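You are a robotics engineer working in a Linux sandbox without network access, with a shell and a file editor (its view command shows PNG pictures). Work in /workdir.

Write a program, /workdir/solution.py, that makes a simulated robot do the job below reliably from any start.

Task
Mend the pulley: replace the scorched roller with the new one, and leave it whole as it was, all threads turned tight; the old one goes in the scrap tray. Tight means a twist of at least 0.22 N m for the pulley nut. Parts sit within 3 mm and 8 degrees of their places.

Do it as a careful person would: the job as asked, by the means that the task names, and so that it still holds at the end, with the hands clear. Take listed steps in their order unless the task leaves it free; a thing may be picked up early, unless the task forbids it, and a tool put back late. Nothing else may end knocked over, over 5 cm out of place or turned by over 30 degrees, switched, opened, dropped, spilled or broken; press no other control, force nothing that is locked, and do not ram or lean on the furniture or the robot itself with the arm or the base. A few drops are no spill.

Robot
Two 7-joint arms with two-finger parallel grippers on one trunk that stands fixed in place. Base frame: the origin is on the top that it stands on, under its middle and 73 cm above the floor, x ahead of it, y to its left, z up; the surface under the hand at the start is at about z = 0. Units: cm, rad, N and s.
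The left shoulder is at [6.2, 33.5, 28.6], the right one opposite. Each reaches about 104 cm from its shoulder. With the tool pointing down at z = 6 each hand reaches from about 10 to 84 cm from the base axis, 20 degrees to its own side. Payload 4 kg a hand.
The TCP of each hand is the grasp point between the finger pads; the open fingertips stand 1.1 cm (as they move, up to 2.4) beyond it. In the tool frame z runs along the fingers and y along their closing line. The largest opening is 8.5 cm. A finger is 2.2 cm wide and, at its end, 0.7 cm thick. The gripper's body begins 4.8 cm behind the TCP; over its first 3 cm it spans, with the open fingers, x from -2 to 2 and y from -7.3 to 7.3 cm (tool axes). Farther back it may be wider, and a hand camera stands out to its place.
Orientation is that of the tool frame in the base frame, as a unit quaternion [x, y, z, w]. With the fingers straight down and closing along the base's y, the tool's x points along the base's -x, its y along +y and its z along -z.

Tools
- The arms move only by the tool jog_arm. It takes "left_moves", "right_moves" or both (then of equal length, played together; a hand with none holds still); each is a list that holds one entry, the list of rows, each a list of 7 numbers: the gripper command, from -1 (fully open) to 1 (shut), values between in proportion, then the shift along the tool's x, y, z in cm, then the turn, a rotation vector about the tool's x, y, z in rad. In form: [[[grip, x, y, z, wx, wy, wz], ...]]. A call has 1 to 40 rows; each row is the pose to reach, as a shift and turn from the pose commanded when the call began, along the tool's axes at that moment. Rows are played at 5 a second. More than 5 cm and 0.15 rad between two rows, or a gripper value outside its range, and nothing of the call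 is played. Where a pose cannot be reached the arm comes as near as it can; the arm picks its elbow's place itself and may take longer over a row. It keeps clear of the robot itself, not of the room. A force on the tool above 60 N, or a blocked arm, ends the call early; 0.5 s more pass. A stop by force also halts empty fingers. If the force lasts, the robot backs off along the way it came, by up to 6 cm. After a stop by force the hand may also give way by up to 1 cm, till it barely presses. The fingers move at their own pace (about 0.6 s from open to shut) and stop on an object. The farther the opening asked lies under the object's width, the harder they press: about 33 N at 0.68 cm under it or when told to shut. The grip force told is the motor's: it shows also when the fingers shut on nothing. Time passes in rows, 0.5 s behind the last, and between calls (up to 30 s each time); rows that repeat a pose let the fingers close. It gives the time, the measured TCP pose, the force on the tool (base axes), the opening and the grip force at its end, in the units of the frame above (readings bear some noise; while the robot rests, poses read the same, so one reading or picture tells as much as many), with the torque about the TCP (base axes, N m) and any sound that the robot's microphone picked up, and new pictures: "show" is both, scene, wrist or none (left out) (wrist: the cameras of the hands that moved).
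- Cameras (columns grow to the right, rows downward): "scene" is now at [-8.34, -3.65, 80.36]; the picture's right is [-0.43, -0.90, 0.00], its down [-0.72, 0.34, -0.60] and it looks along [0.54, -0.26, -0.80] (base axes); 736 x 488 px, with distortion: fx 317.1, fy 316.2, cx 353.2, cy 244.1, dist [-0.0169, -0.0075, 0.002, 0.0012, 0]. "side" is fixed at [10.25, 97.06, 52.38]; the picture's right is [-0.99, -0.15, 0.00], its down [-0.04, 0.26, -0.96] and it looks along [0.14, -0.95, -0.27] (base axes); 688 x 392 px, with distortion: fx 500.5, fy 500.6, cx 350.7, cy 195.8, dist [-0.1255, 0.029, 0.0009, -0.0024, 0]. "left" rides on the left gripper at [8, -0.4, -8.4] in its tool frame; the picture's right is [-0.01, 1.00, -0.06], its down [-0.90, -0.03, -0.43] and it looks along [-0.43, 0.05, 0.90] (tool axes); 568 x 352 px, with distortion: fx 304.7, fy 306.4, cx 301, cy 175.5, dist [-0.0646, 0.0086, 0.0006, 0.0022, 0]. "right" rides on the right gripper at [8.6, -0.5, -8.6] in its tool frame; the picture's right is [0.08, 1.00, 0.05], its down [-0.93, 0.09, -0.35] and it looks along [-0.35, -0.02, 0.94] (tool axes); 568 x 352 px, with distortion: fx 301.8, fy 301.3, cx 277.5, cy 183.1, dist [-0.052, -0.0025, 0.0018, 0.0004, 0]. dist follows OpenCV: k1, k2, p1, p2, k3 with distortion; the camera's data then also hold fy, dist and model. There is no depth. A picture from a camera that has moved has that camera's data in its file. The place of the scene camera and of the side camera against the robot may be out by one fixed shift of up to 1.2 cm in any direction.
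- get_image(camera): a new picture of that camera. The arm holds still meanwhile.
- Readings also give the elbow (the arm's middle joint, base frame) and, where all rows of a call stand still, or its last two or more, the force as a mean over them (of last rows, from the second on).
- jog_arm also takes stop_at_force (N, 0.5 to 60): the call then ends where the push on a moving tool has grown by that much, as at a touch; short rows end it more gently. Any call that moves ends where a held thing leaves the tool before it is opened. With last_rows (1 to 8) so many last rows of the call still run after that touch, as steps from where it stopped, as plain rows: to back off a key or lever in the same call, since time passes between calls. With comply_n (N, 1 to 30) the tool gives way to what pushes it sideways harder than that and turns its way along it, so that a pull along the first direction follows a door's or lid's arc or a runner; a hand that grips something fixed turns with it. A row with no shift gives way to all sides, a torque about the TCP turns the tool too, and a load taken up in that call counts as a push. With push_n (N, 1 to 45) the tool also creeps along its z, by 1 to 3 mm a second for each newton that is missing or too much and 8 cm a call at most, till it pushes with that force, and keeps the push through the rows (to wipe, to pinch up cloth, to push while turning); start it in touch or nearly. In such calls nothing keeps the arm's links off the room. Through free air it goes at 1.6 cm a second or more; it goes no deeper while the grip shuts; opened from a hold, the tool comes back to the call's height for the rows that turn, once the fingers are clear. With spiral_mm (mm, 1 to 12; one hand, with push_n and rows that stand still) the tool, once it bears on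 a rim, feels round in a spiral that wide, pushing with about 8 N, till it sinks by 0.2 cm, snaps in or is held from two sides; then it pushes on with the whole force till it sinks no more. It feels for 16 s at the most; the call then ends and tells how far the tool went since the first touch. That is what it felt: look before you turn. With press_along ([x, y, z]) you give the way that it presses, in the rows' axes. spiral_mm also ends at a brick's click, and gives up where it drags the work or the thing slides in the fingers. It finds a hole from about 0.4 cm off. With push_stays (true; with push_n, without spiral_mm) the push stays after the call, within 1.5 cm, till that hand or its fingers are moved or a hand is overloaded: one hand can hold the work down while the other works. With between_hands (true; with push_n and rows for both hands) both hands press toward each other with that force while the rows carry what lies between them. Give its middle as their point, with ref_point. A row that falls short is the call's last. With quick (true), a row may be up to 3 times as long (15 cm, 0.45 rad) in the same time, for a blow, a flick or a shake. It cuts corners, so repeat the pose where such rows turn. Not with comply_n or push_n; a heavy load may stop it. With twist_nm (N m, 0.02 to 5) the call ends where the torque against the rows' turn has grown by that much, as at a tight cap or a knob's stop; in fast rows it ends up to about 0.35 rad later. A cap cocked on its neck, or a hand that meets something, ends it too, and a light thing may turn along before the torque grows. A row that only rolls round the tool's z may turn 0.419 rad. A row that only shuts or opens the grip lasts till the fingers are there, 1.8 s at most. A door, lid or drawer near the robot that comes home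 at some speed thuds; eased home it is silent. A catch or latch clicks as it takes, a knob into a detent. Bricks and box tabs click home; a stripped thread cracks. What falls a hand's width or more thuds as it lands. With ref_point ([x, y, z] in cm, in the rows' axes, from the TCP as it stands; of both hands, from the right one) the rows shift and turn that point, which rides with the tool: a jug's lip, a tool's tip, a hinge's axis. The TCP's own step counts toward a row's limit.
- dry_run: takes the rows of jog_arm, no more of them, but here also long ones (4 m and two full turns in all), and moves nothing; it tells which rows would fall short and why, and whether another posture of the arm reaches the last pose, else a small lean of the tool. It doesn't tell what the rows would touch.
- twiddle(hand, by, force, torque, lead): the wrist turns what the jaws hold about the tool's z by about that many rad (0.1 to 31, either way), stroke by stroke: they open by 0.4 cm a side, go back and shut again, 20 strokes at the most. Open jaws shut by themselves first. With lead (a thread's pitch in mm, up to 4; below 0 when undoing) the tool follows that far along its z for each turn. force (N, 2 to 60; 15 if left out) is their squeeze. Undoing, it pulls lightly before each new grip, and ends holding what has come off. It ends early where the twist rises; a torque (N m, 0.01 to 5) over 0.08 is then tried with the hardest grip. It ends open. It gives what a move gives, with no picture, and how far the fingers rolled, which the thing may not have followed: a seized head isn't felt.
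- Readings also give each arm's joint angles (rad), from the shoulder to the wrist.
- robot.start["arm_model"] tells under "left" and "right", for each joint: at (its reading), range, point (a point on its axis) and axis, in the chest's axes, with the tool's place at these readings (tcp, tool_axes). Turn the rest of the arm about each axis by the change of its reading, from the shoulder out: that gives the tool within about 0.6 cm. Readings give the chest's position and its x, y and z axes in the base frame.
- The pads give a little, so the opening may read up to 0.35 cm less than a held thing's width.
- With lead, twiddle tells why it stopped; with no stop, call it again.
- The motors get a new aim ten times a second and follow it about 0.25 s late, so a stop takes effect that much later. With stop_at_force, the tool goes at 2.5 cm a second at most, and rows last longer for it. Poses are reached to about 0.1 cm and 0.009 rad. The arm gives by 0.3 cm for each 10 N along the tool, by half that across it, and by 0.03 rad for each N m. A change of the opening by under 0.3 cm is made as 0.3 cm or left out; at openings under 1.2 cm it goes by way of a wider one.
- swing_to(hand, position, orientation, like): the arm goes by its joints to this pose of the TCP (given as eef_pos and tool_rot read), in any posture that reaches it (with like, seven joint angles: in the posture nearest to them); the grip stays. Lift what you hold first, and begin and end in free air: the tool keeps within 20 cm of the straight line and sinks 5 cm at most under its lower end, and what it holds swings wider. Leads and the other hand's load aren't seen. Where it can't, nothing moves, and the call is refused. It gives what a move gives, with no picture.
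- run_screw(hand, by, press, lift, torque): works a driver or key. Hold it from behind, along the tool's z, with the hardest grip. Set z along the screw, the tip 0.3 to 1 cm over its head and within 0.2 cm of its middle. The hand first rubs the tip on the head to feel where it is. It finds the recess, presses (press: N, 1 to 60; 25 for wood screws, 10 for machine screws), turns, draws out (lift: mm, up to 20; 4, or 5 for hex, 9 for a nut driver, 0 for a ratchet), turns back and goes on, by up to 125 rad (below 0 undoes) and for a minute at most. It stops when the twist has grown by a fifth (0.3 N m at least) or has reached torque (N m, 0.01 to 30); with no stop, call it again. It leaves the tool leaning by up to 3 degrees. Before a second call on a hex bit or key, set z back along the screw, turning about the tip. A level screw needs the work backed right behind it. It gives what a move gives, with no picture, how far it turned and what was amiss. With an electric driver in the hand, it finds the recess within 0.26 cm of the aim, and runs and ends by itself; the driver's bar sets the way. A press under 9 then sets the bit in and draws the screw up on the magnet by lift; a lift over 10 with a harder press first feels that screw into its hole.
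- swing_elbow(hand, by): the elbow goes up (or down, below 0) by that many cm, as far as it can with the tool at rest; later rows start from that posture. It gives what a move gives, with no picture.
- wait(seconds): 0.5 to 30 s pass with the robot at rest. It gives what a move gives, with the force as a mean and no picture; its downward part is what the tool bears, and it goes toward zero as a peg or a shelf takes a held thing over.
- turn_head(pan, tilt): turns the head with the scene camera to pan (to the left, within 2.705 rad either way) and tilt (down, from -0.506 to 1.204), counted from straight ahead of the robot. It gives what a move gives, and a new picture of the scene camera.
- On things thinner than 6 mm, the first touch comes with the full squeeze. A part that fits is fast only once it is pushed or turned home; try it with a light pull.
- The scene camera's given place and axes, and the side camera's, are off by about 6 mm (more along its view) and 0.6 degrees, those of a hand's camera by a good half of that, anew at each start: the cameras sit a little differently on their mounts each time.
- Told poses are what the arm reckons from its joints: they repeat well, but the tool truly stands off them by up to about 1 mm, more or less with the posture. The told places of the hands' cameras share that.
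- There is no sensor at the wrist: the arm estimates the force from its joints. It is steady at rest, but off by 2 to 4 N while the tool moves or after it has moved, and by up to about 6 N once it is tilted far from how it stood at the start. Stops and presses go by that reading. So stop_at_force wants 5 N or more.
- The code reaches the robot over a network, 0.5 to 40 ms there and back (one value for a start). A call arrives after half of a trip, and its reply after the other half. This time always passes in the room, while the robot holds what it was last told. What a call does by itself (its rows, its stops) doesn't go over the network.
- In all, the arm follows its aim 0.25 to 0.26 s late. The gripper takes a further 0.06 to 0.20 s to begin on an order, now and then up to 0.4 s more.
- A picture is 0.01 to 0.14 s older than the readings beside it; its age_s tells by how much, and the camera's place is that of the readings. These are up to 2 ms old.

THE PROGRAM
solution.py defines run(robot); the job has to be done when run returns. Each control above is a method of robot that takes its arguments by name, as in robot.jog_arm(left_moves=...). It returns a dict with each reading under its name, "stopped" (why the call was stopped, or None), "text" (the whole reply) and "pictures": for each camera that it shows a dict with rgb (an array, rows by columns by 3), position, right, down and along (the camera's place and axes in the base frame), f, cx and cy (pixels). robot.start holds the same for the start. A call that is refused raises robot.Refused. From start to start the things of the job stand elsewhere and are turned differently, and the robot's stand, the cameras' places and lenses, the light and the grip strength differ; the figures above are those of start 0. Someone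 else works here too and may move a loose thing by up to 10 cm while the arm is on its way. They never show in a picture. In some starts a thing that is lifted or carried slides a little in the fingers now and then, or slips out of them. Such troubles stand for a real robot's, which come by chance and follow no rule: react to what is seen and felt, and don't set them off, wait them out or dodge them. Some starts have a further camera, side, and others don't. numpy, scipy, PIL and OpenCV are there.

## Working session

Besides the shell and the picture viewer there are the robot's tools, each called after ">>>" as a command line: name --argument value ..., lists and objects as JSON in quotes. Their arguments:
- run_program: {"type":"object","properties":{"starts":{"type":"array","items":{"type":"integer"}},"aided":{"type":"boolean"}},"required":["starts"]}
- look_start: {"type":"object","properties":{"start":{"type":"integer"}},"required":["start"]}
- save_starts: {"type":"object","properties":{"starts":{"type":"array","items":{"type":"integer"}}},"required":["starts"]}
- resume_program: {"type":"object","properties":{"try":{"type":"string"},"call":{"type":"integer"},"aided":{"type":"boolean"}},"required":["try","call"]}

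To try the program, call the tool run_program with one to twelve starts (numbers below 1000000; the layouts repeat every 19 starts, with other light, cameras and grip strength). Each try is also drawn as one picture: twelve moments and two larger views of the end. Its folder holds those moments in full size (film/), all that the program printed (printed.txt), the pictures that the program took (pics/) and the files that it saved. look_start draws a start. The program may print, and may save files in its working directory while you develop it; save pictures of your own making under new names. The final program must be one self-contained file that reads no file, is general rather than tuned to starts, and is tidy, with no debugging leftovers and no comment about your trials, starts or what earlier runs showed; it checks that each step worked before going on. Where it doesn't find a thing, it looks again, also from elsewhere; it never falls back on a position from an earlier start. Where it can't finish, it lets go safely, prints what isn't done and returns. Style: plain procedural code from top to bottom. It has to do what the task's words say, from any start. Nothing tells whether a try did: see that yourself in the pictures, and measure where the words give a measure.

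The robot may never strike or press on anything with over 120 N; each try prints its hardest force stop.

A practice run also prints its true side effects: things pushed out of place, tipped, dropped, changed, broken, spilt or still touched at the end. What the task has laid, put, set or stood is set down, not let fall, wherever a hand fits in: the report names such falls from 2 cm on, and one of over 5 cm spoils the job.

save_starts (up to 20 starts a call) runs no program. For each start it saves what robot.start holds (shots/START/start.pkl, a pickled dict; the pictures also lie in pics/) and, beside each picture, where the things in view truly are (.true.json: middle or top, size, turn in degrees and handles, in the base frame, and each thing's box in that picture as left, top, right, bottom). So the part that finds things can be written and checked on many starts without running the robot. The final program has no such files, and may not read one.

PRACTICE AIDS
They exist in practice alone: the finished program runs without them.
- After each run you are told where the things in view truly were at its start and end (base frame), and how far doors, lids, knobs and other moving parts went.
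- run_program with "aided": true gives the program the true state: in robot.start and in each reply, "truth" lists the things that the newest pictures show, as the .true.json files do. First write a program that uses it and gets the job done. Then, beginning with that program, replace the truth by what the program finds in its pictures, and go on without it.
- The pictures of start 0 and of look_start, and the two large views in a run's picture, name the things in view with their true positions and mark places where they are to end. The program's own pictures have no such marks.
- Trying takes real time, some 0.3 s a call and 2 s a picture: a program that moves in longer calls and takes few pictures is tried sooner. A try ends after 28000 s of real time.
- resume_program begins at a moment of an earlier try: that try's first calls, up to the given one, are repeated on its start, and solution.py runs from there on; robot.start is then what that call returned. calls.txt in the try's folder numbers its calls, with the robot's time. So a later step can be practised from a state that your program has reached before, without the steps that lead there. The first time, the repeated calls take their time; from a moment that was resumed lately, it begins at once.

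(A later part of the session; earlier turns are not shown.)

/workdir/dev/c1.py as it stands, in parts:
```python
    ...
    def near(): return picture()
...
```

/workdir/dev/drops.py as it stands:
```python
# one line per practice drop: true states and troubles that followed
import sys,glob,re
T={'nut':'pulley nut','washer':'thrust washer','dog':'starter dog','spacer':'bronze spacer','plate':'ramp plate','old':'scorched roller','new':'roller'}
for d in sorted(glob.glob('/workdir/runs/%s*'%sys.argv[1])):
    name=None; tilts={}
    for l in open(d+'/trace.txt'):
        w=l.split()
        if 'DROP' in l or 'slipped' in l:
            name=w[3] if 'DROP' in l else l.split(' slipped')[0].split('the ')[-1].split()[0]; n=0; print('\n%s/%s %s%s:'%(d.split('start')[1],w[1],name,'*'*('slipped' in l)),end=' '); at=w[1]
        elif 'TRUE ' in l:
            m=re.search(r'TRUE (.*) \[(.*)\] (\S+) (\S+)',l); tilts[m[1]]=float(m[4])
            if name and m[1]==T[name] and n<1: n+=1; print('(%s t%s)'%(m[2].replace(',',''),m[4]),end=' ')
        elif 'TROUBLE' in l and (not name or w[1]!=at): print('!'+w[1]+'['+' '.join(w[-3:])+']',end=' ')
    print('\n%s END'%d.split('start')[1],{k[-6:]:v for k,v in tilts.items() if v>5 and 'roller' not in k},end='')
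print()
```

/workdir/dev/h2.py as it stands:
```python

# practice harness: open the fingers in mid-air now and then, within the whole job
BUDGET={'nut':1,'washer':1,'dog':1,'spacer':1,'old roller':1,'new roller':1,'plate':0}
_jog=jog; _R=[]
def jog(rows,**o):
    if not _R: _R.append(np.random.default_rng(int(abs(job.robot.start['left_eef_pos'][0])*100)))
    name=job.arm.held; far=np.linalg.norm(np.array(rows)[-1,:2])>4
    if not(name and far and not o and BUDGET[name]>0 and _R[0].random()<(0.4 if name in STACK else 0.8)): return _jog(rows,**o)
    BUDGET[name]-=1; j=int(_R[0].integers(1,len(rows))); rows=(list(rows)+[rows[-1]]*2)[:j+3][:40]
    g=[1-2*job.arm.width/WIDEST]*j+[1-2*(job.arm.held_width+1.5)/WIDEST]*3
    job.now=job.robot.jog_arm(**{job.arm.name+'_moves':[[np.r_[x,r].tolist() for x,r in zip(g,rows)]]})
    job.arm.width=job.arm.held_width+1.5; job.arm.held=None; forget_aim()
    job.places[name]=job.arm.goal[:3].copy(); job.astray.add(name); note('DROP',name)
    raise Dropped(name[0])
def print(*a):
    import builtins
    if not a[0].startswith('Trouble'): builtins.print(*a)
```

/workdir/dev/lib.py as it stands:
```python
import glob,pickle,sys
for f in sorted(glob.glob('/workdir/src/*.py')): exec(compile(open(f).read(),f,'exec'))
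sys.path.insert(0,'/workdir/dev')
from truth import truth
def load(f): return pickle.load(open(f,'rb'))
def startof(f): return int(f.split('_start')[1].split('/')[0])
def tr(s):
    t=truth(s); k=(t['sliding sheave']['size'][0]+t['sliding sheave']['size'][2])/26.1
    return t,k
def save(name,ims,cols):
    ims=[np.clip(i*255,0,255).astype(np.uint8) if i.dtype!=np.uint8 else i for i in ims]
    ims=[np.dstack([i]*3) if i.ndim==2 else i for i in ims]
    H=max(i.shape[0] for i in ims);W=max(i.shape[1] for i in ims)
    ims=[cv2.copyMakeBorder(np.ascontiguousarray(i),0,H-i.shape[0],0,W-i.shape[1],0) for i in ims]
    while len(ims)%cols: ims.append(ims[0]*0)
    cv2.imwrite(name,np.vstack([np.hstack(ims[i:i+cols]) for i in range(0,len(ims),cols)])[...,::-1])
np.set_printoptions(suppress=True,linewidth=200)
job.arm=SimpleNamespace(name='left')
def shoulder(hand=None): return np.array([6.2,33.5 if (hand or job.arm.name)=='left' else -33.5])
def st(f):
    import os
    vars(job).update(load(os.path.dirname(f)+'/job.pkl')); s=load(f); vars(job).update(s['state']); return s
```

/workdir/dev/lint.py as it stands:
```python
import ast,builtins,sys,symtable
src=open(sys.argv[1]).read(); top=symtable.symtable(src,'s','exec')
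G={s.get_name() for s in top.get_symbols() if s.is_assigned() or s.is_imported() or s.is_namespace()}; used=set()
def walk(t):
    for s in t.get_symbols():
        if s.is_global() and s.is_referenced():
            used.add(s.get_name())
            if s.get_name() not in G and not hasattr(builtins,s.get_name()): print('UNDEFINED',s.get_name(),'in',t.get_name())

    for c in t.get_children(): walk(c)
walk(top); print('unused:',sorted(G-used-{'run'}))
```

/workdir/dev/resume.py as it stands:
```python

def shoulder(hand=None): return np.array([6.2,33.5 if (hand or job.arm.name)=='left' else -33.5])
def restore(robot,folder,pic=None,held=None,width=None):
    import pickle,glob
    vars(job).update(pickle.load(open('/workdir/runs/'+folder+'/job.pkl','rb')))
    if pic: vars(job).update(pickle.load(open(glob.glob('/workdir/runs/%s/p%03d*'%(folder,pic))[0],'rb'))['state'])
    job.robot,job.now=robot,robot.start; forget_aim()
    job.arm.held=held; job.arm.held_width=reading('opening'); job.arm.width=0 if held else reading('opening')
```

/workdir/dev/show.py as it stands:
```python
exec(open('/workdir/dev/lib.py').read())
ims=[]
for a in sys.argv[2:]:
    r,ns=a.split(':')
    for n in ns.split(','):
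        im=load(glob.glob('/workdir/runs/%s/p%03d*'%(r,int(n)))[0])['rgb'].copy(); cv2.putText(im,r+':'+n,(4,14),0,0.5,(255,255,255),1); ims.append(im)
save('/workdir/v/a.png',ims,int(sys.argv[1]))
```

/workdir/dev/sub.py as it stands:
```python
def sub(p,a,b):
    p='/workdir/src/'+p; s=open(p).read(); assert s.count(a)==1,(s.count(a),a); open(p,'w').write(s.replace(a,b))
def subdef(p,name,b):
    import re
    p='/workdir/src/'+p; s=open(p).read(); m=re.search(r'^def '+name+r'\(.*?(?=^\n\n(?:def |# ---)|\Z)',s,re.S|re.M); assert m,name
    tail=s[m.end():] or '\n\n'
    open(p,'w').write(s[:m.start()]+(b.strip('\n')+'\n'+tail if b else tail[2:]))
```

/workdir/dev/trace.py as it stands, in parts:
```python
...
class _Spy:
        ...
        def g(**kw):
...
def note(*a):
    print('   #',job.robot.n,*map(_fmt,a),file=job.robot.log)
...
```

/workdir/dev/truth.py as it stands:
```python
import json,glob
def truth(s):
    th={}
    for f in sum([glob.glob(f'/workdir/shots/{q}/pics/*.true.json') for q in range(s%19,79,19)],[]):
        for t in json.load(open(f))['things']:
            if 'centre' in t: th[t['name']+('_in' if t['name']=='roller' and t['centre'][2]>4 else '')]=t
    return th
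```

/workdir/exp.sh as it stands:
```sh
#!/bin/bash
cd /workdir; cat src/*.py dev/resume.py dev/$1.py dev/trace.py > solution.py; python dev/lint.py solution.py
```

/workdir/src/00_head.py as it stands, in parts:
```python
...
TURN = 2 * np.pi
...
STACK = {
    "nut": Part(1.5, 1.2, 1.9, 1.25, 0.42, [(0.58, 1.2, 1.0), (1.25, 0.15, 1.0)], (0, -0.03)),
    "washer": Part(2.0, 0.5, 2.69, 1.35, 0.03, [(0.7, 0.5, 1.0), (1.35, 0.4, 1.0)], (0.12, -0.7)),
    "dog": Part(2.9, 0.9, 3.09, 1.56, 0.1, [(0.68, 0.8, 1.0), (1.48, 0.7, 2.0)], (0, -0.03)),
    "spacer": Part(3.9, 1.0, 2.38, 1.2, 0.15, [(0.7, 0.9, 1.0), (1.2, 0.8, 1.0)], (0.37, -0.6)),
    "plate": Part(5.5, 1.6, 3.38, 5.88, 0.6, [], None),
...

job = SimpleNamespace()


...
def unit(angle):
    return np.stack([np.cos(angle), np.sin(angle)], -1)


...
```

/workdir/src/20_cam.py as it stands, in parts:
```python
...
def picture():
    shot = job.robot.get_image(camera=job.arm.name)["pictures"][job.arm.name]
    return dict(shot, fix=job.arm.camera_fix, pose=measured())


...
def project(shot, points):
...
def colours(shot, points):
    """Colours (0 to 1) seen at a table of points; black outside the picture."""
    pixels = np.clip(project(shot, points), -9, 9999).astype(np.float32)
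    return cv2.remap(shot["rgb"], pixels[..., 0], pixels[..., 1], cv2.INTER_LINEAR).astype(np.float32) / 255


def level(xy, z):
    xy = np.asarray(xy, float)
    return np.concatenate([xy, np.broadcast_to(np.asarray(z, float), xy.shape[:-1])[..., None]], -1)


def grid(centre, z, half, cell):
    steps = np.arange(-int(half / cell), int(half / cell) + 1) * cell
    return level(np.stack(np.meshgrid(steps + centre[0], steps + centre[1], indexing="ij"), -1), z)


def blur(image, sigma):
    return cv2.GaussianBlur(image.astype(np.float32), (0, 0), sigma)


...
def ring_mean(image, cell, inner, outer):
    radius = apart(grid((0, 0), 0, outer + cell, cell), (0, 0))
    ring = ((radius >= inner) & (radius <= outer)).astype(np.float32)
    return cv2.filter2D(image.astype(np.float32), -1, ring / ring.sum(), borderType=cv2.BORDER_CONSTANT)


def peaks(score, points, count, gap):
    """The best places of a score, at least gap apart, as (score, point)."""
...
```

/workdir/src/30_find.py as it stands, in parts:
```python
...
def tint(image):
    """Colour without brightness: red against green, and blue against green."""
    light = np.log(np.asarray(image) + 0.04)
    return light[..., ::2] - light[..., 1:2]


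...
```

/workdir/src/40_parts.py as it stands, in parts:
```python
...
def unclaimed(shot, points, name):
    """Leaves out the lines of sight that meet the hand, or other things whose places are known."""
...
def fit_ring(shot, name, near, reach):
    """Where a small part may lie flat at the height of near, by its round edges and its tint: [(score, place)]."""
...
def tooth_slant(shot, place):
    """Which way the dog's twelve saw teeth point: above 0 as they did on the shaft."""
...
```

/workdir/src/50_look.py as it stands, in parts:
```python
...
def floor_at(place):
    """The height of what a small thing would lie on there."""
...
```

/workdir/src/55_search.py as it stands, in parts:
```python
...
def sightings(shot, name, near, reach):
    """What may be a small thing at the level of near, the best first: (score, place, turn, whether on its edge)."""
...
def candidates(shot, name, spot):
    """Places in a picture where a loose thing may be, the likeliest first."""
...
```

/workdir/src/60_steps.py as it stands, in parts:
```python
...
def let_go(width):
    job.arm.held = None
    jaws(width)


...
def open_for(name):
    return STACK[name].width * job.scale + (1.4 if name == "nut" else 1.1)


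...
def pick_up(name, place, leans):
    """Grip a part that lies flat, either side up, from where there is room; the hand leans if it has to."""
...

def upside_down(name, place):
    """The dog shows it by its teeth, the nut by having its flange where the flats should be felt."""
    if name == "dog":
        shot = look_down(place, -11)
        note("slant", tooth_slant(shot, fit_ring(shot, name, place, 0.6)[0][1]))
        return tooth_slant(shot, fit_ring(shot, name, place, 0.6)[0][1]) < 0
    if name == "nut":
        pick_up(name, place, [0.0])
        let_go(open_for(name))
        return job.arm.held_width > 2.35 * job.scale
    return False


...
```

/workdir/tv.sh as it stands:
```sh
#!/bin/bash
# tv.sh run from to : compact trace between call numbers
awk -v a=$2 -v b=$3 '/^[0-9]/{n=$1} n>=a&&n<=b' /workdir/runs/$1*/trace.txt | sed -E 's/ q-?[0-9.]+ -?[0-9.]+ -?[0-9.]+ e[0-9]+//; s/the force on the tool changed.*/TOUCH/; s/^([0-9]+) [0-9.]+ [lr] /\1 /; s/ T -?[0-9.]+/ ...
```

```bash
cd /workdir && python - <<'E'
s=open('dev/h2.py').read()
s=s[:s.index('def print')]+'''def print(*a,**k):
    import builtins
    if not str(a[0]).startswith('Trouble'): builtins.print(*a,**k)
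'''
open('dev/h2.py','w').write(s)
E
./exp.sh h2; python - <<'E'
exec(open('/workdir/dev/lib.py').read())
s=st(glob.glob('runs/035_start0/p151*')[0]); print(np.round(candidates(s,'nut',job.places['nut']),1))
s=st(glob.glob('runs/035_start5/p112*')[0]); print(sightings(s,'nut',np.r_[39.6,26.4,floor_at([39.6,26.4])],2))
job.overview['pose']=load(sorted(glob.glob('runs/035_start5/p0*'))[0])['pose']; print(candidates(job.overview,'new roller',job.centre))
E
rm -rf runs/036_*
```

```text
unused: ['_N', 'restore']
[[27.9  3.   1.3]]
[(0.3856486096192384, array([39.5       , 26.3       , -0.90377819]), 0.0, False), (np.float64(0.3794509071868315), array([39.66977344, 25.65726261,  0.37947083]), np.float64(25.65726261138917), False), (np.float64(0.35778078690163967), array([39.7784668 , 25.78375689,  0.37947083]), np.float64(1.1959668291391823), True)]
[array([ 28.32628478, -24.61909597,   1.32282102]), array([ 40.26040802, -16.24635526,   1.72282102]), array([ 33.30173948, -19.5658011 ,   1.72282102])]
```

>>> run_program --starts '[1,2,3,8,9,10]' --aided true

```text
start 1: the program ran to its end; ended at 719 s after 609 calls; force stops 0; side effects: none; picture: runs/037_start1/film.png
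truly, at the start (base frame, cm): roller middle [33.3, -1.9, 1.2], turned 102.0 degrees; roller middle [30.3, 17.8, 5.2], turned -139.0 degrees; ramp plate middle [32.8, 20.0, 7.1], turned -79.0 degrees; starter dog middle [32.9, 20.0, 9.2], turned -79.0 degrees; bronze spacer middle [32.9, 20.0, 8.3], turned -79.0 degrees; thrust washer middle [32.9, 20.0, 9.8], turned -79.0 degrees; pulley nut middle [32.9, 20.0, 10.6], turned 135.0 degrees; scorched roller middle [33.5, 16.8, 5.2], turned -79.0 degrees; scrap tray top [42.0, -0.3, 0.6], turned 12.0 degrees; scrap tray middle [42.0, -0.3, 1.4], turned 12.0 degrees; yellow t-shirt middle [24.8, 67.9, 2.6], its own corners (two of the hem, then the upper outer ends) [[16.8, 66.8, -0.7], [23.9, 70.0, -0.8], [28.3, 58.6, -0.8], [17.5, 73.9, -0.6]], the middle of its top edge [34.9, 64.5, -0.7], 17% lying open; sliding sheave middle [32.9, 20.0, 5.8], turned -79.0 degrees; pulley leaflet middle [57.6, 24.2, 11.5], turned -80.0 degrees; pulley board middle [32.9, 20.0, -0.2], turned -79.0 degrees
truly, at the end (base frame, cm): roller middle [33.6, 16.7, 5.2], turned 101.0 degrees; roller middle [30.4, 17.8, 5.2], turned -139.0 degrees; ramp plate middle [32.9, 20.0, 7.1], turned -79.0 degrees; starter dog middle [33.0, 20.0, 9.1], turned 145.0 degrees; bronze spacer middle [33.0, 20.0, 8.3], turned 106.0 degrees; thrust washer middle [33.0, 20.0, 9.8], turned -56.0 degrees; pulley nut middle [32.9, 20.0, 10.6], turned -53.0 degrees; scorched roller middle [42.1, -0.3, 1.5], turned -90.0 degrees; scrap tray top [42.1, -0.3, 0.6], turned 12.0 degrees; yellow t-shirt middle [24.8, 67.9, 2.6], its own corners (two of the hem, then the upper outer ends) [[16.8, 66.8, -0.7], [23.9, 70.0, -0.8], [28.3, 58.6, -0.8], [17.5,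 73.9, -0.6]], the middle of its top edge [34.9, 64.5, -0.7], 17% lying open
The nut is tightened with about 0.55 N m.
The pulley is mended.
real 985 s, cpu 20

start 2: the program ran to its end; ended at 234 s after 186 calls; force stops 0; side effects: va washer was dropped, not set down; picture: runs/037_start2/film.png
truly, at the start (base frame, cm): roller middle [26.5, -0.3, 5.8], turned -75.0 degrees; roller middle [37.1, 6.8, 1.7], turned -31.0 degrees; roller middle [23.3, 0.7, 5.8], turned -135.0 degrees; ramp plate middle [25.6, 3.1, 7.7], turned -75.0 degrees; starter dog middle [25.6, 3.1, 9.8], turned -75.0 degrees; bronze spacer middle [25.6, 3.1, 8.9], turned -75.0 degrees; thrust washer middle [25.6, 3.1, 10.5], turned -75.0 degrees; pulley nut middle [25.6, 3.1, 11.3], turned -75.0 degrees; scrap tray top [34.3, -9.7, 1.1], turned 102.0 degrees; pulley leaflet middle [50.6, 3.5, 12.2], turned -79.0 degrees; scrap tray middle [34.3, -9.7, 1.9], turned 102.0 degrees; sliding sheave middle [25.6, 3.1, 6.4], turned -75.0 degrees; pulley board middle [24.5, 4.0, 0.3], turned -81.0 degrees
truly, at the end (base frame, cm): roller middle [26.5, -0.3, 5.8], turned -75.0 degrees; roller middle [37.1, 6.8, 1.7], turned -31.0 degrees; roller middle [23.2, 0.7, 5.8], turned -135.0 degrees; ramp plate middle [25.5, 3.1, 7.7], turned -75.0 degrees; starter dog middle [25.6, 3.1, 9.8], turned -75.0 degrees; bronze spacer middle [25.6, 3.1, 8.9], turned -75.0 degrees; thrust washer middle [27.1, -12.1, 2.0], turned -163.0 degrees; pulley nut middle [34.6, -23.5, 0.0], turned 150.0 degrees; scrap tray top [34.3, -9.7, 1.1], turned 102.0 degrees; yellow t-shirt middle [18.5, 52.2, 3.0], its own corners (two of the hem, then the upper outer ends) [[10.5, 51.4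, -0.4], [17.7, 54.4, -0.4], [21.6, 42.7, -0.4], [11.4, 58.5, -0.2]], the middle of its top edge [28.4, 48.4, -0.4], 17% lying open
The pulley is not mended. Not done: take the washer off, and all that follows.
real 327 s, cpu 21

start 3: the program ran to its end; ended at 334 s after 289 calls; force stops 0; side effects: va worn was dropped, not set down; picture: runs/037_start3/film.png
truly, at the start (base frame, cm): roller middle [37.3, -2.2, 6.5], turned -93.0 degrees; roller middle [33.2, -15.9, 1.8], turned 111.0 degrees; roller middle [33.9, -0.3, 6.5], turned -153.0 degrees; ramp plate middle [37.4, 1.6, 8.7], turned -93.0 degrees; starter dog middle [37.5, 1.6, 11.1], turned -93.0 degrees; bronze spacer middle [37.5, 1.6, 10.1], turned -93.0 degrees; thrust washer middle [37.5, 1.6, 11.8], turned -93.0 degrees; pulley nut middle [37.4, 1.6, 12.8], turned -166.0 degrees; scrap tray top [42.0, -13.4, 1.1], turned 2.0 degrees; scrap tray middle [42.0, -13.4, 1.8], turned 2.0 degrees; sliding sheave middle [37.4, 1.6, 7.2], turned -93.0 degrees; pulley board middle [37.4, 1.6, 0.2], turned -93.0 degrees; pulley leaflet middle [63.6, 2.2, 11.9], turned -91.0 degrees
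truly, at the end (base frame, cm): roller middle [37.3, -2.3, 6.5], turned -93.0 degrees; roller middle [40.6, -0.6, 6.5], turned -33.0 degrees; roller middle [40.8, 3.2, 6.5], turned 27.0 degrees; roller middle [37.6, 5.4, 6.5], turned 87.0 degrees; roller middle [33.2, -15.9, 1.8], turned 111.0 degrees; roller middle [33.9, -0.3, 6.5], turned -153.0 degrees; ramp plate middle [38.4, 16.9, 1.6], turned -77.0 degrees; starter dog middle [28.0, -26.0, -0.1], turned -121.0 degrees; bronze spacer middle [36.4, 30.1, 0.0], turned -66.0 degrees; thrust washer middle [27.5, 13.9, 1.0], turned -62.0 degrees; pulley nut middle [43.0, 29.0, 0.1], turned 105.0 degrees; scorched roller middle [34.2, 3.5, 6.8], turned -111.0 degrees; scrap tray top [42.0, -13.5, 1.1], turned 2.0 degrees; yellow t-shirt middle [41.1, 49.9, 3.0], its own corners (two of the hem, then the upper outer ends) [[33.1, 50.8, -0.4], [40.7, 52.2, -0.4], [42.3, 40.0, -0.5], [35.4, 57.5, -0.3]], the middle of its top edge [50.1, 44.3, -0.4], 17% lying open
The pulley is not mended. Not done: scrap the old roller, and all that follows.
real 447 s, cpu 14

start 8: the program ran to its end; ended at 570 s after 558 calls; force stops 0; side effects: va worn was dropped, not set down; picture: runs/037_start8/film.png
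truly, at the start (base frame, cm): roller middle [21.3, -4.9, 6.2], turned -107.0 degrees; roller middle [15.6, -12.7, 1.6], turned -86.0 degrees; ramp plate middle [22.3, -1.2, 8.3], turned -107.0 degrees; starter dog middle [22.4, -1.2, 10.6], turned -107.0 degrees; bronze spacer middle [22.4, -1.3, 9.6], turned -107.0 degrees; thrust washer middle [22.4, -1.2, 11.3], turned -107.0 degrees; pulley nut middle [22.4, -1.3, 12.4], turned -115.0 degrees; scrap tray top [25.2, -20.7, 0.9], turned 49.0 degrees; degreaser spray middle [36.6, -42.9, 12.8], turned 61.0 degrees; pulley leaflet middle [47.3, -1.8, 12.2], turned -95.0 degrees; scrap tray middle [25.2, -20.7, 1.7], turned 49.0 degrees; sliding sheave middle [22.4, -1.3, 6.9], turned -107.0 degrees; fork oil bottle middle [46.5, 37.5, 10.2], turned 97.0 degrees
truly, at the end (base frame, cm): roller middle [21.3, -5.0, 6.2], turned -107.0 degrees; roller middle [25.0, -4.1, 6.2], turned -47.0 degrees; roller middle [26.1, -0.4, 6.2], turned 13.0 degrees; roller middle [23.4, 2.3, 6.2], turned 73.0 degrees; roller middle [15.5, -12.7, 1.6], turned -86.0 degrees; roller middle [18.6, -2.1, 6.2], turned -168.0 degrees; ramp plate middle [29.4, 16.7, 1.4], turned -42.0 degrees; starter dog middle [30.8, -30.2, -0.2], turned -178.0 degrees; bronze spacer middle [20.4, 12.8, 1.1], turned -162.0 degrees; thrust washer middle [32.8, 29.7, -0.4], turned 170.0 degrees; pulley nut middle [12.8, 8.8, 1.2], turned -75.0 degrees; scorched roller middle [20.7, -2.9, 7.2], turned 136.0 degrees; scrap tray top [25.2, -20.7, 0.9], turned 49.0 degrees; degreaser spray middle [36.6, -42.9, 12.8], turned 61.0 degrees; yellow t-shirt middle [27.2, 48.7, 2.8], its own corners (two of the hem, then the upper outer ends) [[19.2, 49.9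, -0.5], [27.0, 51.0, -0.6], [28.0, 38.7, -0.6], [21.9, 56.5, -0.4]], the middle of its top edge [35.9, 42.6, -0.6], 17% lying open
The pulley is not mended. Not done: scrap the old roller, and all that follows.
real 694 s, cpu 48

start 9: the program ran to its end; ended at 345 s after 309 calls; force stops 0; side effects: va worn was dropped, not set down; picture: runs/037_start9/film.png
truly, at the start (base frame, cm): roller middle [30.8, -9.0, 2.1], turned -32.0 degrees; roller middle [36.2, 7.4, 6.3], turned 76.0 degrees; roller middle [32.8, 6.5, 6.3], turned 136.0 degrees; ramp plate middle [35.3, 4.1, 8.3], turned -104.0 degrees; starter dog middle [35.3, 4.1, 10.5], turned -104.0 degrees; bronze spacer middle [35.3, 4.1, 9.5], turned -104.0 degrees; thrust washer middle [35.3, 4.1, 11.2], turned -104.0 degrees; pulley nut middle [35.3, 4.1, 12.1], turned -136.0 degrees; scrap tray top [38.9, -15.0, 1.5], turned 67.0 degrees; scrap tray middle [38.9, -15.0, 2.2], turned 67.0 degrees; sliding sheave middle [35.3, 4.1, 7.0], turned -104.0 degrees; pulley leaflet middle [60.0, -3.5, 12.3], turned -98.0 degrees; degreaser spray middle [30.5, -40.0, 13.4], turned 13.0 degrees; pulley board middle [34.7, 2.5, 0.6], turned -100.0 degrees; yellow t-shirt middle [44.7, 50.0, 3.4], its own corners (two of the hem, then the upper outer ends) [[36.9, 51.9, 0.1], [44.7, 52.3, 0.0], [44.6, 40.0, 0.0], [40.1, 58.3, 0.2]], the middle of its top edge [52.8, 43.2, 0.1], 17% lying open
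truly, at the end (base frame, cm): roller middle [34.4, 0.6, 6.3], turned -104.0 degrees; roller middle [30.7, -9.0, 2.1], turned -32.0 degrees; roller middle [38.6, 5.0, 6.3], turned 16.0 degrees; roller middle [36.1, 7.4, 6.3], turned 76.0 degrees; roller middle [32.8, 6.4, 6.3], turned 136.0 degrees; roller middle [31.9, 3.0, 6.3], turned -164.0 degrees; ramp plate middle [40.2, 17.5, 1.9], turned -89.0 degrees; starter dog middle [41.3, 29.5, 0.4], turned -59.0 degrees; bronze spacer middle [46.8, 33.0, 0.4], turned -29.0 degrees; thrust washer middle [29.3, 16.5, 1.3], turned -87.0 degrees; pulley nut middle [30.8, 22.5, 1.7], turned 1.0 degrees; scorched roller middle [49.6, -1.3, 0.9], turned -22.0 degrees; scrap tray top [38.9, -15.0, 1.5], turned 67.0 degrees; degreaser spray middle [30.5, -40.0, 13.4], turned 13.0 degrees
The pulley is not mended. Not done: scrap the old roller, and all that follows.
real 457 s, cpu 16

start 10: the program ran to its end; ended at 450 s after 466 calls; force stops 0; side effects: va worn was dropped, not set down; picture: runs/037_start10/film.png
truly, at the start (base frame, cm): roller middle [29.1, -3.5, 6.7], turned -86.0 degrees; roller middle [27.1, -14.4, 1.9], turned 21.0 degrees; roller middle [25.6, -1.8, 6.7], turned -146.0 degrees; ramp plate middle [28.8, 0.4, 8.8], turned -86.0 degrees; starter dog middle [28.8, 0.4, 11.3], turned -86.0 degrees; bronze spacer middle [28.8, 0.4, 10.2], turned -86.0 degrees; thrust washer middle [28.8, 0.4, 12.0], turned -86.0 degrees; pulley nut middle [28.8, 0.4, 13.1], turned 104.0 degrees; scrap tray top [36.7, -18.6, 1.2], turned -88.0 degrees; pulley leaflet middle [52.9, 5.3, 12.4], turned -81.0 degrees; workshop manual middle [45.8, 41.4, 12.2], turned -155.0 degrees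; sliding sheave middle [28.8, 0.4, 7.4], turned -86.0 degrees; scrap tray middle [36.7, -18.6, 2.0], turned -88.0 degrees; pulley board middle [27.4, 1.3, 0.4], turned -81.0 degrees
truly, at the end (base frame, cm): roller middle [29.1, -3.5, 6.7], turned -86.0 degrees; roller middle [32.3, -1.3, 6.7], turned -26.0 degrees; roller middle [32.1, 2.6, 6.7], turned 34.0 degrees; roller middle [28.5, 4.2, 6.7], turned 94.0 degrees; roller middle [27.2, -14.4, 1.9], turned 21.0 degrees; roller middle [25.6, -1.8, 6.7], turned -146.0 degrees; ramp plate middle [27.7, -31.6, 0.5], turned -105.0 degrees; starter dog middle [29.3, 21.4, 1.3], turned -90.0 degrees; bronze spacer middle [22.0, 12.8, 1.4], turned 117.0 degrees; thrust washer middle [33.4, 16.9, 1.1], turned -29.0 degrees; pulley nut middle [26.9, 15.3, 1.5], turned 15.0 degrees; scorched roller middle [25.5, 4.9, 6.4], turned -84.0 degrees; scrap tray top [36.7, -18.6, 1.2], turned -88.0 degrees; workshop manual middle [45.8, 41.4, 12.2], turned -155.0 degrees; yellow t-shirt middle [21.2, 49.5, 3.2], its own corners (two of the hem, then the upper outer ends) [[13.2, 48.7, -0.2], [20.4, 51.7, -0.2], [24.4, 40.0, -0.2], [14.1, 55.8, 0.0]], the middle of its top edge [31.2, 45.7, -0.2], 17% lying open
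The pulley is not mended. Not done: scrap the old roller, and all that follows.
real 566 s, cpu 39
```

```bash
cd /workdir; python dev/drops.py 037 | cut -c1-260
```

```text
1/101 washer: (41.5 10.9 0.5 t0) 
1/155 spacer: (42.7 -14.7 -0.4 t180) 
1/312 dog: (29.0 -11.2 -0.5 t0) 
1 END {'er dog': 180.0, 'spacer': 180.0}
10/79 nut: (26.2 11.2 1.5 t0) 
10/154 spacer: (21.2 13.2 1.4 t0) 
10/215 old: (25.5 4.9 6.9 t103) !310[the old roller] !379[to be seen] !462[to be seen] 
10 END {}
2/106 washer: (27.1 -12.1 2.0 t90) !140[to be seen] !161[on the washer] !182[on the washer] 
2 END {'washer': 90.0}
3/139 spacer: (36.9 16.6 1.2 t0) 
3/200 old: (34.0 3.4 6.8 t78) 
3/213 old*: (34.2 3.5 6.8 t86) !249[the old roller] !285[the old roller] 
3 END {}
8/100 nut: (10.8 12.4 1.2 t0) !127[out of reach] 
8/157 washer: (27.9 16.2 0.8 t0) 
8/215 spacer: (22.8 10.6 1.1 t180) 
8/276 old: (20.7 -2.9 7.2 t33) !357[the fingers' way] !472[the fingers' way] !554[the fingers' way] 
8 END {'spacer': 180.0}
9/88 nut: (30.8 22.5 1.7 t0) 
9/137 washer: (29.5 16.7 1.3 t0) 
9/224 old: (49.6 -1.3 0.9 t89) !251[the fingers' way] !278[the fingers' way] !305[the fingers' way] 
9 END {}
```

```bash
cd /workdir && grep -h -o "the [a-z ]* slipped" runs/02[4-9]*/printed.txt runs/03[0-4]*/printed.txt | sed 's/.*the //' | sort | uniq -c; ls -d runs/02[4-9]* runs/03[0-4]* | wc -l; ./tv.sh 037_start1 312 470 | grep -E "#|TRUE starter" | cut -c1-90; for r in 10:215 3:213 8:276 9:224; do ls runs/037_start${r%:*} | grep locate_roller | head -2 | tr '\n' ' '; done
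```

```text
      2 dog slipped
      4 nut slipped
      1 plate slipped
      3 spacer slipped
      2 washer slipped
67
   # 312 DROP dog
   # 312 TROUBLE put the dog on d
      TRUE starter dog [29.0, -11.2, -0.5] -92.0 0
   # 326 dog 0.78 [29.03 -11.20 -0.95]
   # 326 dog 0.78 [29.03 -11.20 -0.95] 0.00 False
      TRUE starter dog [27.4, -11.5, -0.5] -92.0 0
   # 344 dog 0.76 [27.48 -11.49 -0.95]
   # 348 slant -0.00
      TRUE starter dog [50.8, -10.0, -0.5] -112.0 180
   # 381 dog 0.75 [50.76 -9.97 -0.95]
   # 381 dog 0.75 [50.76 -9.97 -0.95] 0.00 False
   # 399 dog 0.75 [27.38 -11.39 -0.95]
   # 403 slant 0.76
      TRUE starter dog [27.4, -11.4, -0.5] -127.0 180
      TRUE starter dog [32.9, 20.1, 12.9] 146.0 180
   # 419 seated dog -0.12
      TRUE starter dog [32.9, 20.0, 9.2] 146.0 180
   # 425 washer 0.82 [42.38 10.01 0.25]
   # 441 seated washer -0.03
   # 447 nut 0.82 [33.88 -9.99 -0.95]
   # 463 seated nut -0.19
   # 315 seats [0.92 0.81 0.08 0.91 0.86 0.88]
   # 329 old roller [0.26 [28.70 2.06 7.78] False 2.87]
   # 333 old roller [0.34 [29.30 -1.33 7.78] False -0.06]
   # 337 old roller [0.34 [28.81 -1.76 7.78] False 0.43]
   # 340 old roller [0.24 [33.76 0.72 7.78] False 0.94]
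   # 344 old roller [0.26 [29.54 -1.60 7.78] False 1.47]
   # 352 old roller [0.30 [28.49 2.03 7.78] False 3.19]
   # 356 old roller [0.25 [28.99 2.15 7.78] False 0.13]
   # 360 old roller [0.27 [28.71 2.84 7.78] False 3.02]
   # 372 old roller [0.26 [28.48 2.01 7.78] False 3.16]
   # 376 old roller [0.31 [28.70 1.99 7.78] False 0.12]
   # 379 old roller [0.22 [23.73 -1.01 7.78] False 2.23]
   # 379 TROUBLE scrap the old roller the old roller is nowhere to be seen
   # 384 seats [0.90 0.86 0.07 0.98 0.95 0.97]
   # 398 old roller [0.33 [29.29 -1.33 7.78] False 3.07]
   # 402 old roller [0.23 [26.82 -4.48 7.78] False 3.02]
   # 406 old roller [0.27 [28.98 2.18 7.78] False 3.30]
   # 414 old roller [0.30 [28.60 2.06 7.78] False 0.09]
   # 418 old roller [0.32 [28.72 1.98 7.78] False 3.16]
   # 421 old roller [0.21 [32.21 0.65 7.78] False 1.49]
   # 425 old roller [0.31 [28.66 3.31 7.78] True 3.31]
   # 428 old roller [0.29 [28.57 0.14 7.78] True 0.14]
   # 432 old roller [0.27 [28.94 2.17 7.78] False 0.17]
   # 444 old roller [0.24 [27.93 1.98 7.78] False 2.85]
   # 448 old roller [0.30 [28.74 1.99 7.78] False 0.11]
   # 452 old roller [0.31 [29.00 2.17 7.78] False 0.17]
   # 456 old roller [0.32 [28.74 1.98 7.78] False 3.15]
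   # 459 old roller [0.30 [28.67 1.97 7.78] False 3.16]
   # 462 TROUBLE scrap the old roller the old roller is nowhere to be seen
p234_look_down_locate_roller.pkl p238_look_down_locate_roller.pkl p232_look_down_locate_roller.pkl p236_locate_roller_take_roller.pkl p295_look_down_locate_roller.pkl p299_locate_roller_take_roller.pkl p243_look_down_locate_roller.pkl p246_locate_roller_take_roller.pkl 
```

```bash
cd /workdir && sed -i 's#runs/$1\*/trace.txt#runs/$1/trace.txt#' tv.sh; cat > dev/t8.py <<'E'
exec(open('dev/lib.py').read())
ims=[]
for f in sorted(glob.glob('runs/0*/p*upside_down*')):
    s=st(f)
    t=next((x for x in s['truth'] or [] if x['name']=='starter dog'),None)
    p=np.r_[job.places['dog'][:2],floor_at(job.places['dog'])]
    sc,p=fit_ring(s,'dog',p,1)[0]
    print(f[5:22],t and t['tilt'],'%.2f %.2f'%(sc,tooth_slant(s,p)),t and np.round(p-t['centre'],2),np.round(project(s,p)))
    ims.append(colours(s,grid(p,p[2]+.9,2.2,0.035)))
save('v/a.png',ims[-20:],5)
E
python dev/t8.py
```

```text
035_start0/p487_l 180 0.76 -0.43 [ 0.05  0.05 -0.42] [281. 151.]
035_start0/p542_l 0 0.78 0.53 [ 0.1   0.08 -0.42] [278. 152.]
035_start0/p582_l 180 0.77 -0.53 [ 0.07  0.1  -0.42] [281. 150.]
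035_start0/p637_l 0 0.78 0.47 [ 0.    0.08 -0.42] [279. 150.]
035_start6/p217_l 0 0.64 0.41 [ 0.04  0.04 -0.26] [285. 163.]
035_start6/p257_l 0 0.63 0.21 [ 0.14  0.04 -0.26] [283. 165.]
035_start7/p358_l 0 0.78 0.28 [ 0.02 -0.09 -0.46] [283. 132.]
035_start7/p398_l 0 0.78 0.31 [-0.08  0.01 -0.46] [281. 131.]
037_start1/p348_l 0 0.71 -0.00 [ 0.08  0.01 -0.45] [265. 159.]
037_start1/p403_l None 0.73 0.76 None [263. 159.]
```

View /workdir/v/a.png

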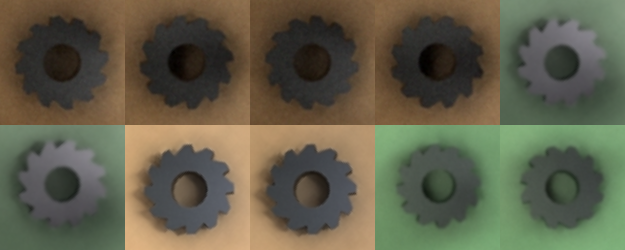

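```bash
cd /workdir && cat > dev/t9.py <<'E'
exec(open('dev/lib.py').read())
D=[]
for f in sorted(glob.glob('runs/03*/p*_take_off_*')+glob.glob('runs/03*/p*_put_on_*')):
    s=load(f)
    if s['held']!='dog': continue
    t=next((x for x in s['truth'] or [] if x['name']=='starter dog'),None)
    if t: D.append((f,{k:v for k,v in s.items() if k not in('truth','state')},s['state']['scale'],t,s['pose'][2]>8))
pickle.dump(D,open('/tmp/D.pkl','wb')); print(len(D))
ims=[]
for f,s,k,t,air in D[3:12]:
    c=np.array(t['centre'])+[0,0,.45*k]; g=grid((0,0),0,2.2,0.02); R=Rotation.from_euler('z',s['pose'][3]).as_matrix()
    if air: ims.append(colours(s,c+g@R.T))
save('v/a.png',ims[:5],5)
E
python dev/t9.py
```

```text
104
```

View /workdir/v/a.png

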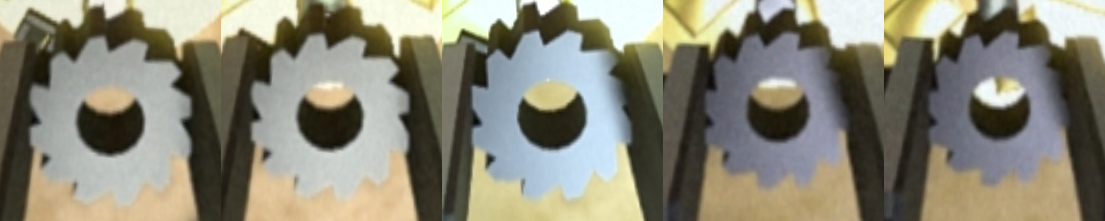

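```bash
cd /workdir && cat > dev/t14.py <<'E'
exec(open('dev/lib.py').read())
D=load('/tmp/D.pkl')
def slant(shot,half):
    pose=shot["pose"]
    radii=np.linspace(0.95,1.95,30)*job.scale
    seen=colours(shot,level(pose[:2]+radii[:,None,None]*unit(pose[3]+np.arange(-half,half,0.025)),pose[2]+0.8*job.scale))
    ground,step=seen[-3:].mean(0),seen[:3].mean(0)-seen[-3:].mean(0)
    share=((seen-ground)*step).sum(-1)/(step*step).sum(-1)
    outline=np.clip(2*share-0.5,0,1).sum(0)
    slope=ndimage.gaussian_filter1d(outline,1,order=1)
    slope-=slope.mean()
    return (slope**3).mean()/slope.std()**3
for half in(0.55,0.7,0.8):
    out=[]
    for f,s,k,t,air in D:
        job.scale=k
        if air: out.append((round(float(slant(s,half)),2),f[5:21]))
    out.sort(); print(half,[o[0] for o in out][:8],np.median([o[0] for o in out]),[o[0] for o in out][-8:],out[-3:])
E
python dev/t14.py
```

```text
0.55 [-1.78, -1.43, -1.25, -1.14, -0.74, -0.21, -0.16, 0.22] 1.13 [1.49, 1.5, 1.51, 1.52, 1.52, 1.54, 1.57, 1.79] [(1.54, '031_start65/p283'), (1.57, '033_start93/p123'), (1.79, '032_start74/p270')]
0.7 [-1.91, -1.25, -1.23, -1.03, -0.64, -0.29, -0.09, 0.13] 1.17 [1.48, 1.51, 1.52, 1.52, 1.55, 1.55, 1.64, 1.78] [(1.55, '035_start7/p307_'), (1.64, '033_start82/p117'), (1.78, '032_start74/p270')]
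0.8 [-1.85, -1.25, -1.14, -0.32, -0.25, -0.1, 0.14, 0.23] 0.96 [1.27, 1.31, 1.34, 1.35, 1.37, 1.43, 1.49, 1.51] [(1.43, '037_start9/p175_'), (1.49, '032_start75/p267'), (1.51, '033_start82/p117')]
```

```bash
cd /workdir && cat >> dev/t14.py <<'E'
R=[]
for f,s,k,t,air in D:
    job.scale=k
    if air: R.append((slant(s,0.7),s))
R.sort(key=lambda r:r[0]); ims=[]
for v,s in R[:20]:
    g=grid((0,0),0,2.4,0.045)@Rotation.from_euler('z',s['pose'][3]).as_matrix().T
    im=(255*colours(s,s['pose'][:3]+[0,0,.8]+g)).astype(np.uint8); cv2.putText(im,'%.2f'%v,(2,11),0,0.4,(255,0,255),1); ims.append(im)
save('v/a.png',ims,10)
E
python dev/t14.py >/dev/null
```

```text
(no output)
```

View /workdir/v/a.png

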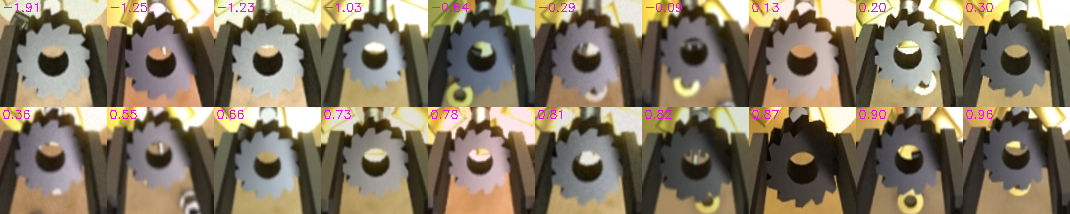

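```bash
cd /workdir && cat > dev/t14.py <<'E'
exec(open('dev/lib.py').read())
D=load('/tmp/D.pkl')
def slant(shot,TOOTH):
    cell,rim=0.04,42
    image=blur(np.log(colours(shot,grid(shot["pose"],shot["pose"][2]+0.8*job.scale,(rim+10)*cell*job.scale,cell*job.scale))+0.08),1.0)
    slope=np.stack(np.gradient(image,axis=(0,1)),-1); slope/=np.linalg.norm(slope,axis=(-2,-1),keepdims=True)+0.02
    count=len(image)-2*rim; best=[]
    for side in(1,-1):
        sc=[]
        for spin in np.arange(0,1,1/16):
            score=0
            for tooth in range(12):
                for ph,r,face in TOOTH:
                    a=(spin+tooth+side*ph)*TURN/12; i,j=rim+np.rint(r*unit(a)/cell).astype(int); p=slope[i:i+count,j:j+count]
                    score=score+np.linalg.norm(p@unit(a+side*face),axis=-1)-np.linalg.norm(p@unit(a+side*face+TURN/4),axis=-1)
            sc.append(score.max()/12/len(TOOTH))
        best.append(max(sc))
    return best
for TOOTH in ([(0,1.42,-1.35),(0.2,1.55,0),(0.5,1.48,.55),(0.7,1.38,.55)],[(0,1.42,-1.35),(0.2,1.55,0),(0.5,1.48,.7),(0.65,1.38,.7)],[(0,1.42,-1.55),(0.18,1.55,0),(0.45,1.48,.6),(0.65,1.38,.6)]):
    out=[]
    for f,s,k,t,air in D:
        job.scale=k
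        if air: out.append(slant(s,TOOTH))
    out=np.array(out); d=np.sort(out[:,0]-out[:,1]); print(out.mean(0).round(2),d[:8].round(2),np.median(d).round(2))
E
time python dev/t14.py
```

```text
[0.63 0.29] [-0.33  0.26  0.26  0.27  0.28  0.28  0.29  0.29] 0.34
[0.62 0.32] [-0.29  0.23  0.24  0.24  0.25  0.25  0.25  0.26] 0.32
[0.59 0.25] [-0.3   0.26  0.27  0.27  0.27  0.28  0.29  0.29] 0.34
real	0m22.693s
user	0m22.432s
sys	0m0.176s
```

```bash
cd /workdir && cat > /tmp/ed.py <<'E'
exec(open('dev/sub.py').read())
subdef('40_parts.py','fit_ring','''
def edge_slopes(shot, points, softness, grey_share, noise):
    """Which way the colours change at a table of points, scaled to about 1 at every clear edge."""
    image = blur(np.log(colours(shot, points) + 0.08), softness)
    slopes = np.stack(np.gradient(image - (1 - grey_share) * image.mean(-1, keepdims=True), axis=(0, 1)), -1)
    return slopes / (np.linalg.norm(slopes, axis=(-2, -1), keepdims=True) + noise / softness)


def outline_scores(slopes, rim, spots, facings):
    """For each cell within the rim, how well the edges at these spots round it face these ways."""
    count, scores = len(slopes) - 2 * rim, 0
    for (i, j), way in zip(rim + np.rint(spots).astype(int), unit(facings).astype(np.float32)):
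        x, y = np.moveaxis(slopes[i:i + count, j:j + count], -1, 0)
        scores += np.linalg.norm(x * way[0] + y * way[1], axis=-1) - np.linalg.norm(y * way[0] - x * way[1], axis=-1)
    return scores / len(spots)


def fit_ring(shot, name, near, reach):
    """Where a small part may lie flat at the height of near, by its round edges and its tint: [(score, place)]."""
    part, cell, rim, angles = STACK[name], 0.1, 20, np.arange(32) * TURN / 32
    points = grid(near, near[2], reach + rim * cell, cell)
    scores = [outline_scores(edge_slopes(shot, points + [0, 0, height * job.scale], softness, 0.3, 0.008), rim,
                             radius * job.scale / cell * unit(angles), angles) for radius, height, softness in part.edges]
    face = tint(colours(shot, points + [0, 0, 0.8 * part.height * job.scale]))
    off_tint = np.linalg.norm(ring_mean(face, cell, 0.8 * job.scale, 1.05 * job.scale) - part.tint, axis=-1)
    score = (np.mean(scores, 0) + np.min(scores, 0)) / 2 - np.clip(off_tint[rim:-rim, rim:-rim] - 0.3, 0, 0.4) / 2
    points = points[rim:-rim, rim:-rim]
    return peaks(score * unclaimed(shot, points, name), points, 4, 2)
''')
subdef('40_parts.py','tooth_slant','''
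def tooth_fit(shot, side):
    """How well the held dog's teeth fit their outline (side 1) or its mirror image (side -1)."""
    cell, rim, (along, radii, facings) = 0.04, 42, np.transpose(TOOTH * TEETH)
    along = side * along + np.repeat(np.arange(TEETH), len(TOOTH))
    points = grid(shot["pose"], shot["pose"][2] + 0.8 * job.scale, (rim + 12) * cell * job.scale, cell * job.scale)
    slopes = edge_slopes(shot, points, 1.0, 1.0, 0.02)
    return max(outline_scores(slopes, rim, radii[:, None] / cell * unit(angles), angles + side * facings).max()
               for angles in np.add.outer(np.arange(0, 1, 1 / 16), along) * TURN / TEETH)
''')
sub('00_head.py','''
job = SimpleNamespace()''','''# Spots on a tooth of the dog, seen from above: share of the pitch, radius, and the angle that the edge faces.
TEETH, TOOTH = 12, [(0, 1.42, -1.35), (0.2, 1.55, 0), (0.5, 1.48, 0.55), (0.7, 1.38, 0.55)]

job = SimpleNamespace()''')
subdef('60_steps.py','upside_down','''
def upside_down(name, place):
    """The dog shows it by the slant of its teeth, the nut by having its flange where the flats should be felt."""
    if name not in ("dog", "nut"):
        return False
    pick_up(name, place, [0.0])
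    shot = picture()
    let_go(open_for(name))
    note("slant", tooth_fit(shot, 1), tooth_fit(shot, -1), job.arm.held_width / job.scale)
    return tooth_fit(shot, -1) > tooth_fit(shot, 1) if name == "dog" else job.arm.held_width > 2.35 * job.scale
''')
E
python /tmp/ed.py; cat > dev/t14.py <<'E'
exec(open('dev/lib.py').read())
import time
out=[]
for f,s,k,t,air in load('/tmp/D.pkl'):
    job.scale=k
    if not air: out.append((round(float(tooth_fit(s,1)-tooth_fit(s,-1)),2),t['tilt']))
print(len(out),sorted(out)[:8])
s=st(glob.glob('runs/035_start0/p151*')[0]); t=time.time(); print(fit_ring(s,'nut',np.r_[28,3,job.board],24)[0],time.time()-t)
E
python dev/t14.py;  ./tv.sh 037_start2 106 162 | grep -vE "travel|DRY|go_near|lower_held|PIC" | cut -c1-100; ./tv.sh 037_start9 240 252 | grep -vE "DRY|PIC" | cut -c1-110;  python dev/show.py 2 037_start9:246 037_start3:236 037_start10:234 037_start8:295
```

```text
31 [(-0.42, 180), (0.26, 0), (0.29, 0), (0.29, 0), (0.31, 1), (0.32, 0), (0.32, 0), (0.33, 0)]
(0.42565006017684937, array([27.8       ,  3.1       ,  1.27691763])) 0.9882001876831055
   # 106 DROP washer
   # 106 TROUBLE take the washer off w
      TRUE thrust washer [27.1, -12.1, 2.0] -163.0 90
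110 reach_down [25.61 3.05 10.32] 62.5 F 0.1 1.2 -0.4 w 3.64 0  
111 jaws [25.61 3.03 10.32] 62.5 F -0.2 0.3 0.1 w 2.04 0  
112 jaws [25.61 3.03 10.32] 62.5 F -0.2 0.3 0.1 w 2.92 0  
   # 120 washer 0.18 [28.22 -12.73 0.88]
   # 120 washer 0.34 [27.31 -12.43 2.14] 2.17 True
   # 128 washer 0.17 [28.02 -12.71 0.88]
   # 128 washer 0.33 [27.34 -12.37 2.14] 2.16 True
   # 136 washer 0.07 [32.05 -16.72 1.28]
   # 136 washer 0.46 [27.23 -12.20 2.54] 1.86 True
   # 140 TROUBLE take the washer off the washer is nowhere to be seen
144 reach_down [25.63 2.98 10.33] 62.4 F -0.6 0.8 0.2 w 3.64 0  
145 jaws [25.53 3.01 10.33] 62.4 F 0.3 0.4 0.4 w 2.04 0  
146 jaws [25.54 3.02 10.32] 62.4 F 0.1 0.7 0.3 w 2.92 0  
   # 154 washer 0.18 [27.38 -13.43 0.88]
   # 154 washer 0.39 [27.14 -12.06 2.14] 1.85 True
158 feel_down [27.06 -12.08 2.80] 106.0 F -1.7 0.6 1.6 w 3.84 0 TOUCH
159 feel_down [27.07 -12.09 2.79] 105.9 F -2.4 1.6 4.9 w 3.84 0  
160 jaws [27.07 -12.12 2.68] 105.9 F -0.7 0.6 3.4 w 2.08 1  
161 jaws [27.08 -12.11 2.54] 106.0 F -2.0 -0.4 2.8 w 2.92 0  
   # 161 TROUBLE take the washer off the fingers did not close on the washer
242 travel [46.50 0.21 15.29] 150.0 F -1.1 0.6 0.9 w 1.95 0  
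   # 243 old roller [0.48 [49.62 -1.32 0.89] False 1.18]
245 go_near [48.00 -0.58 5.03] 158.0 F -0.4 0.5 0.2 w 2.43 0  
   # 246 old roller [0.53 [49.65 -1.32 0.89] False 1.19]
248 go_near [48.55 -0.91 3.66] 157.9 F -0.3 3.0 1.8 w 2.43 0  
249 reach_down [49.40 -1.15 1.54] 157.7 F -0.1 1.6 1.7 w 2.43 0 TOUCH
250 reach_down [49.36 -1.21 1.50] 158.1 F -1.2 2.2 1.5 w 2.43 0 TOUCH
251 reach_down [49.36 -1.17 1.50] 158.1 F -0.8 3.9 1.4 w 2.43 0 TOUCH
   # 251 TROUBLE scrap the old roller something is in the fingers' way
```

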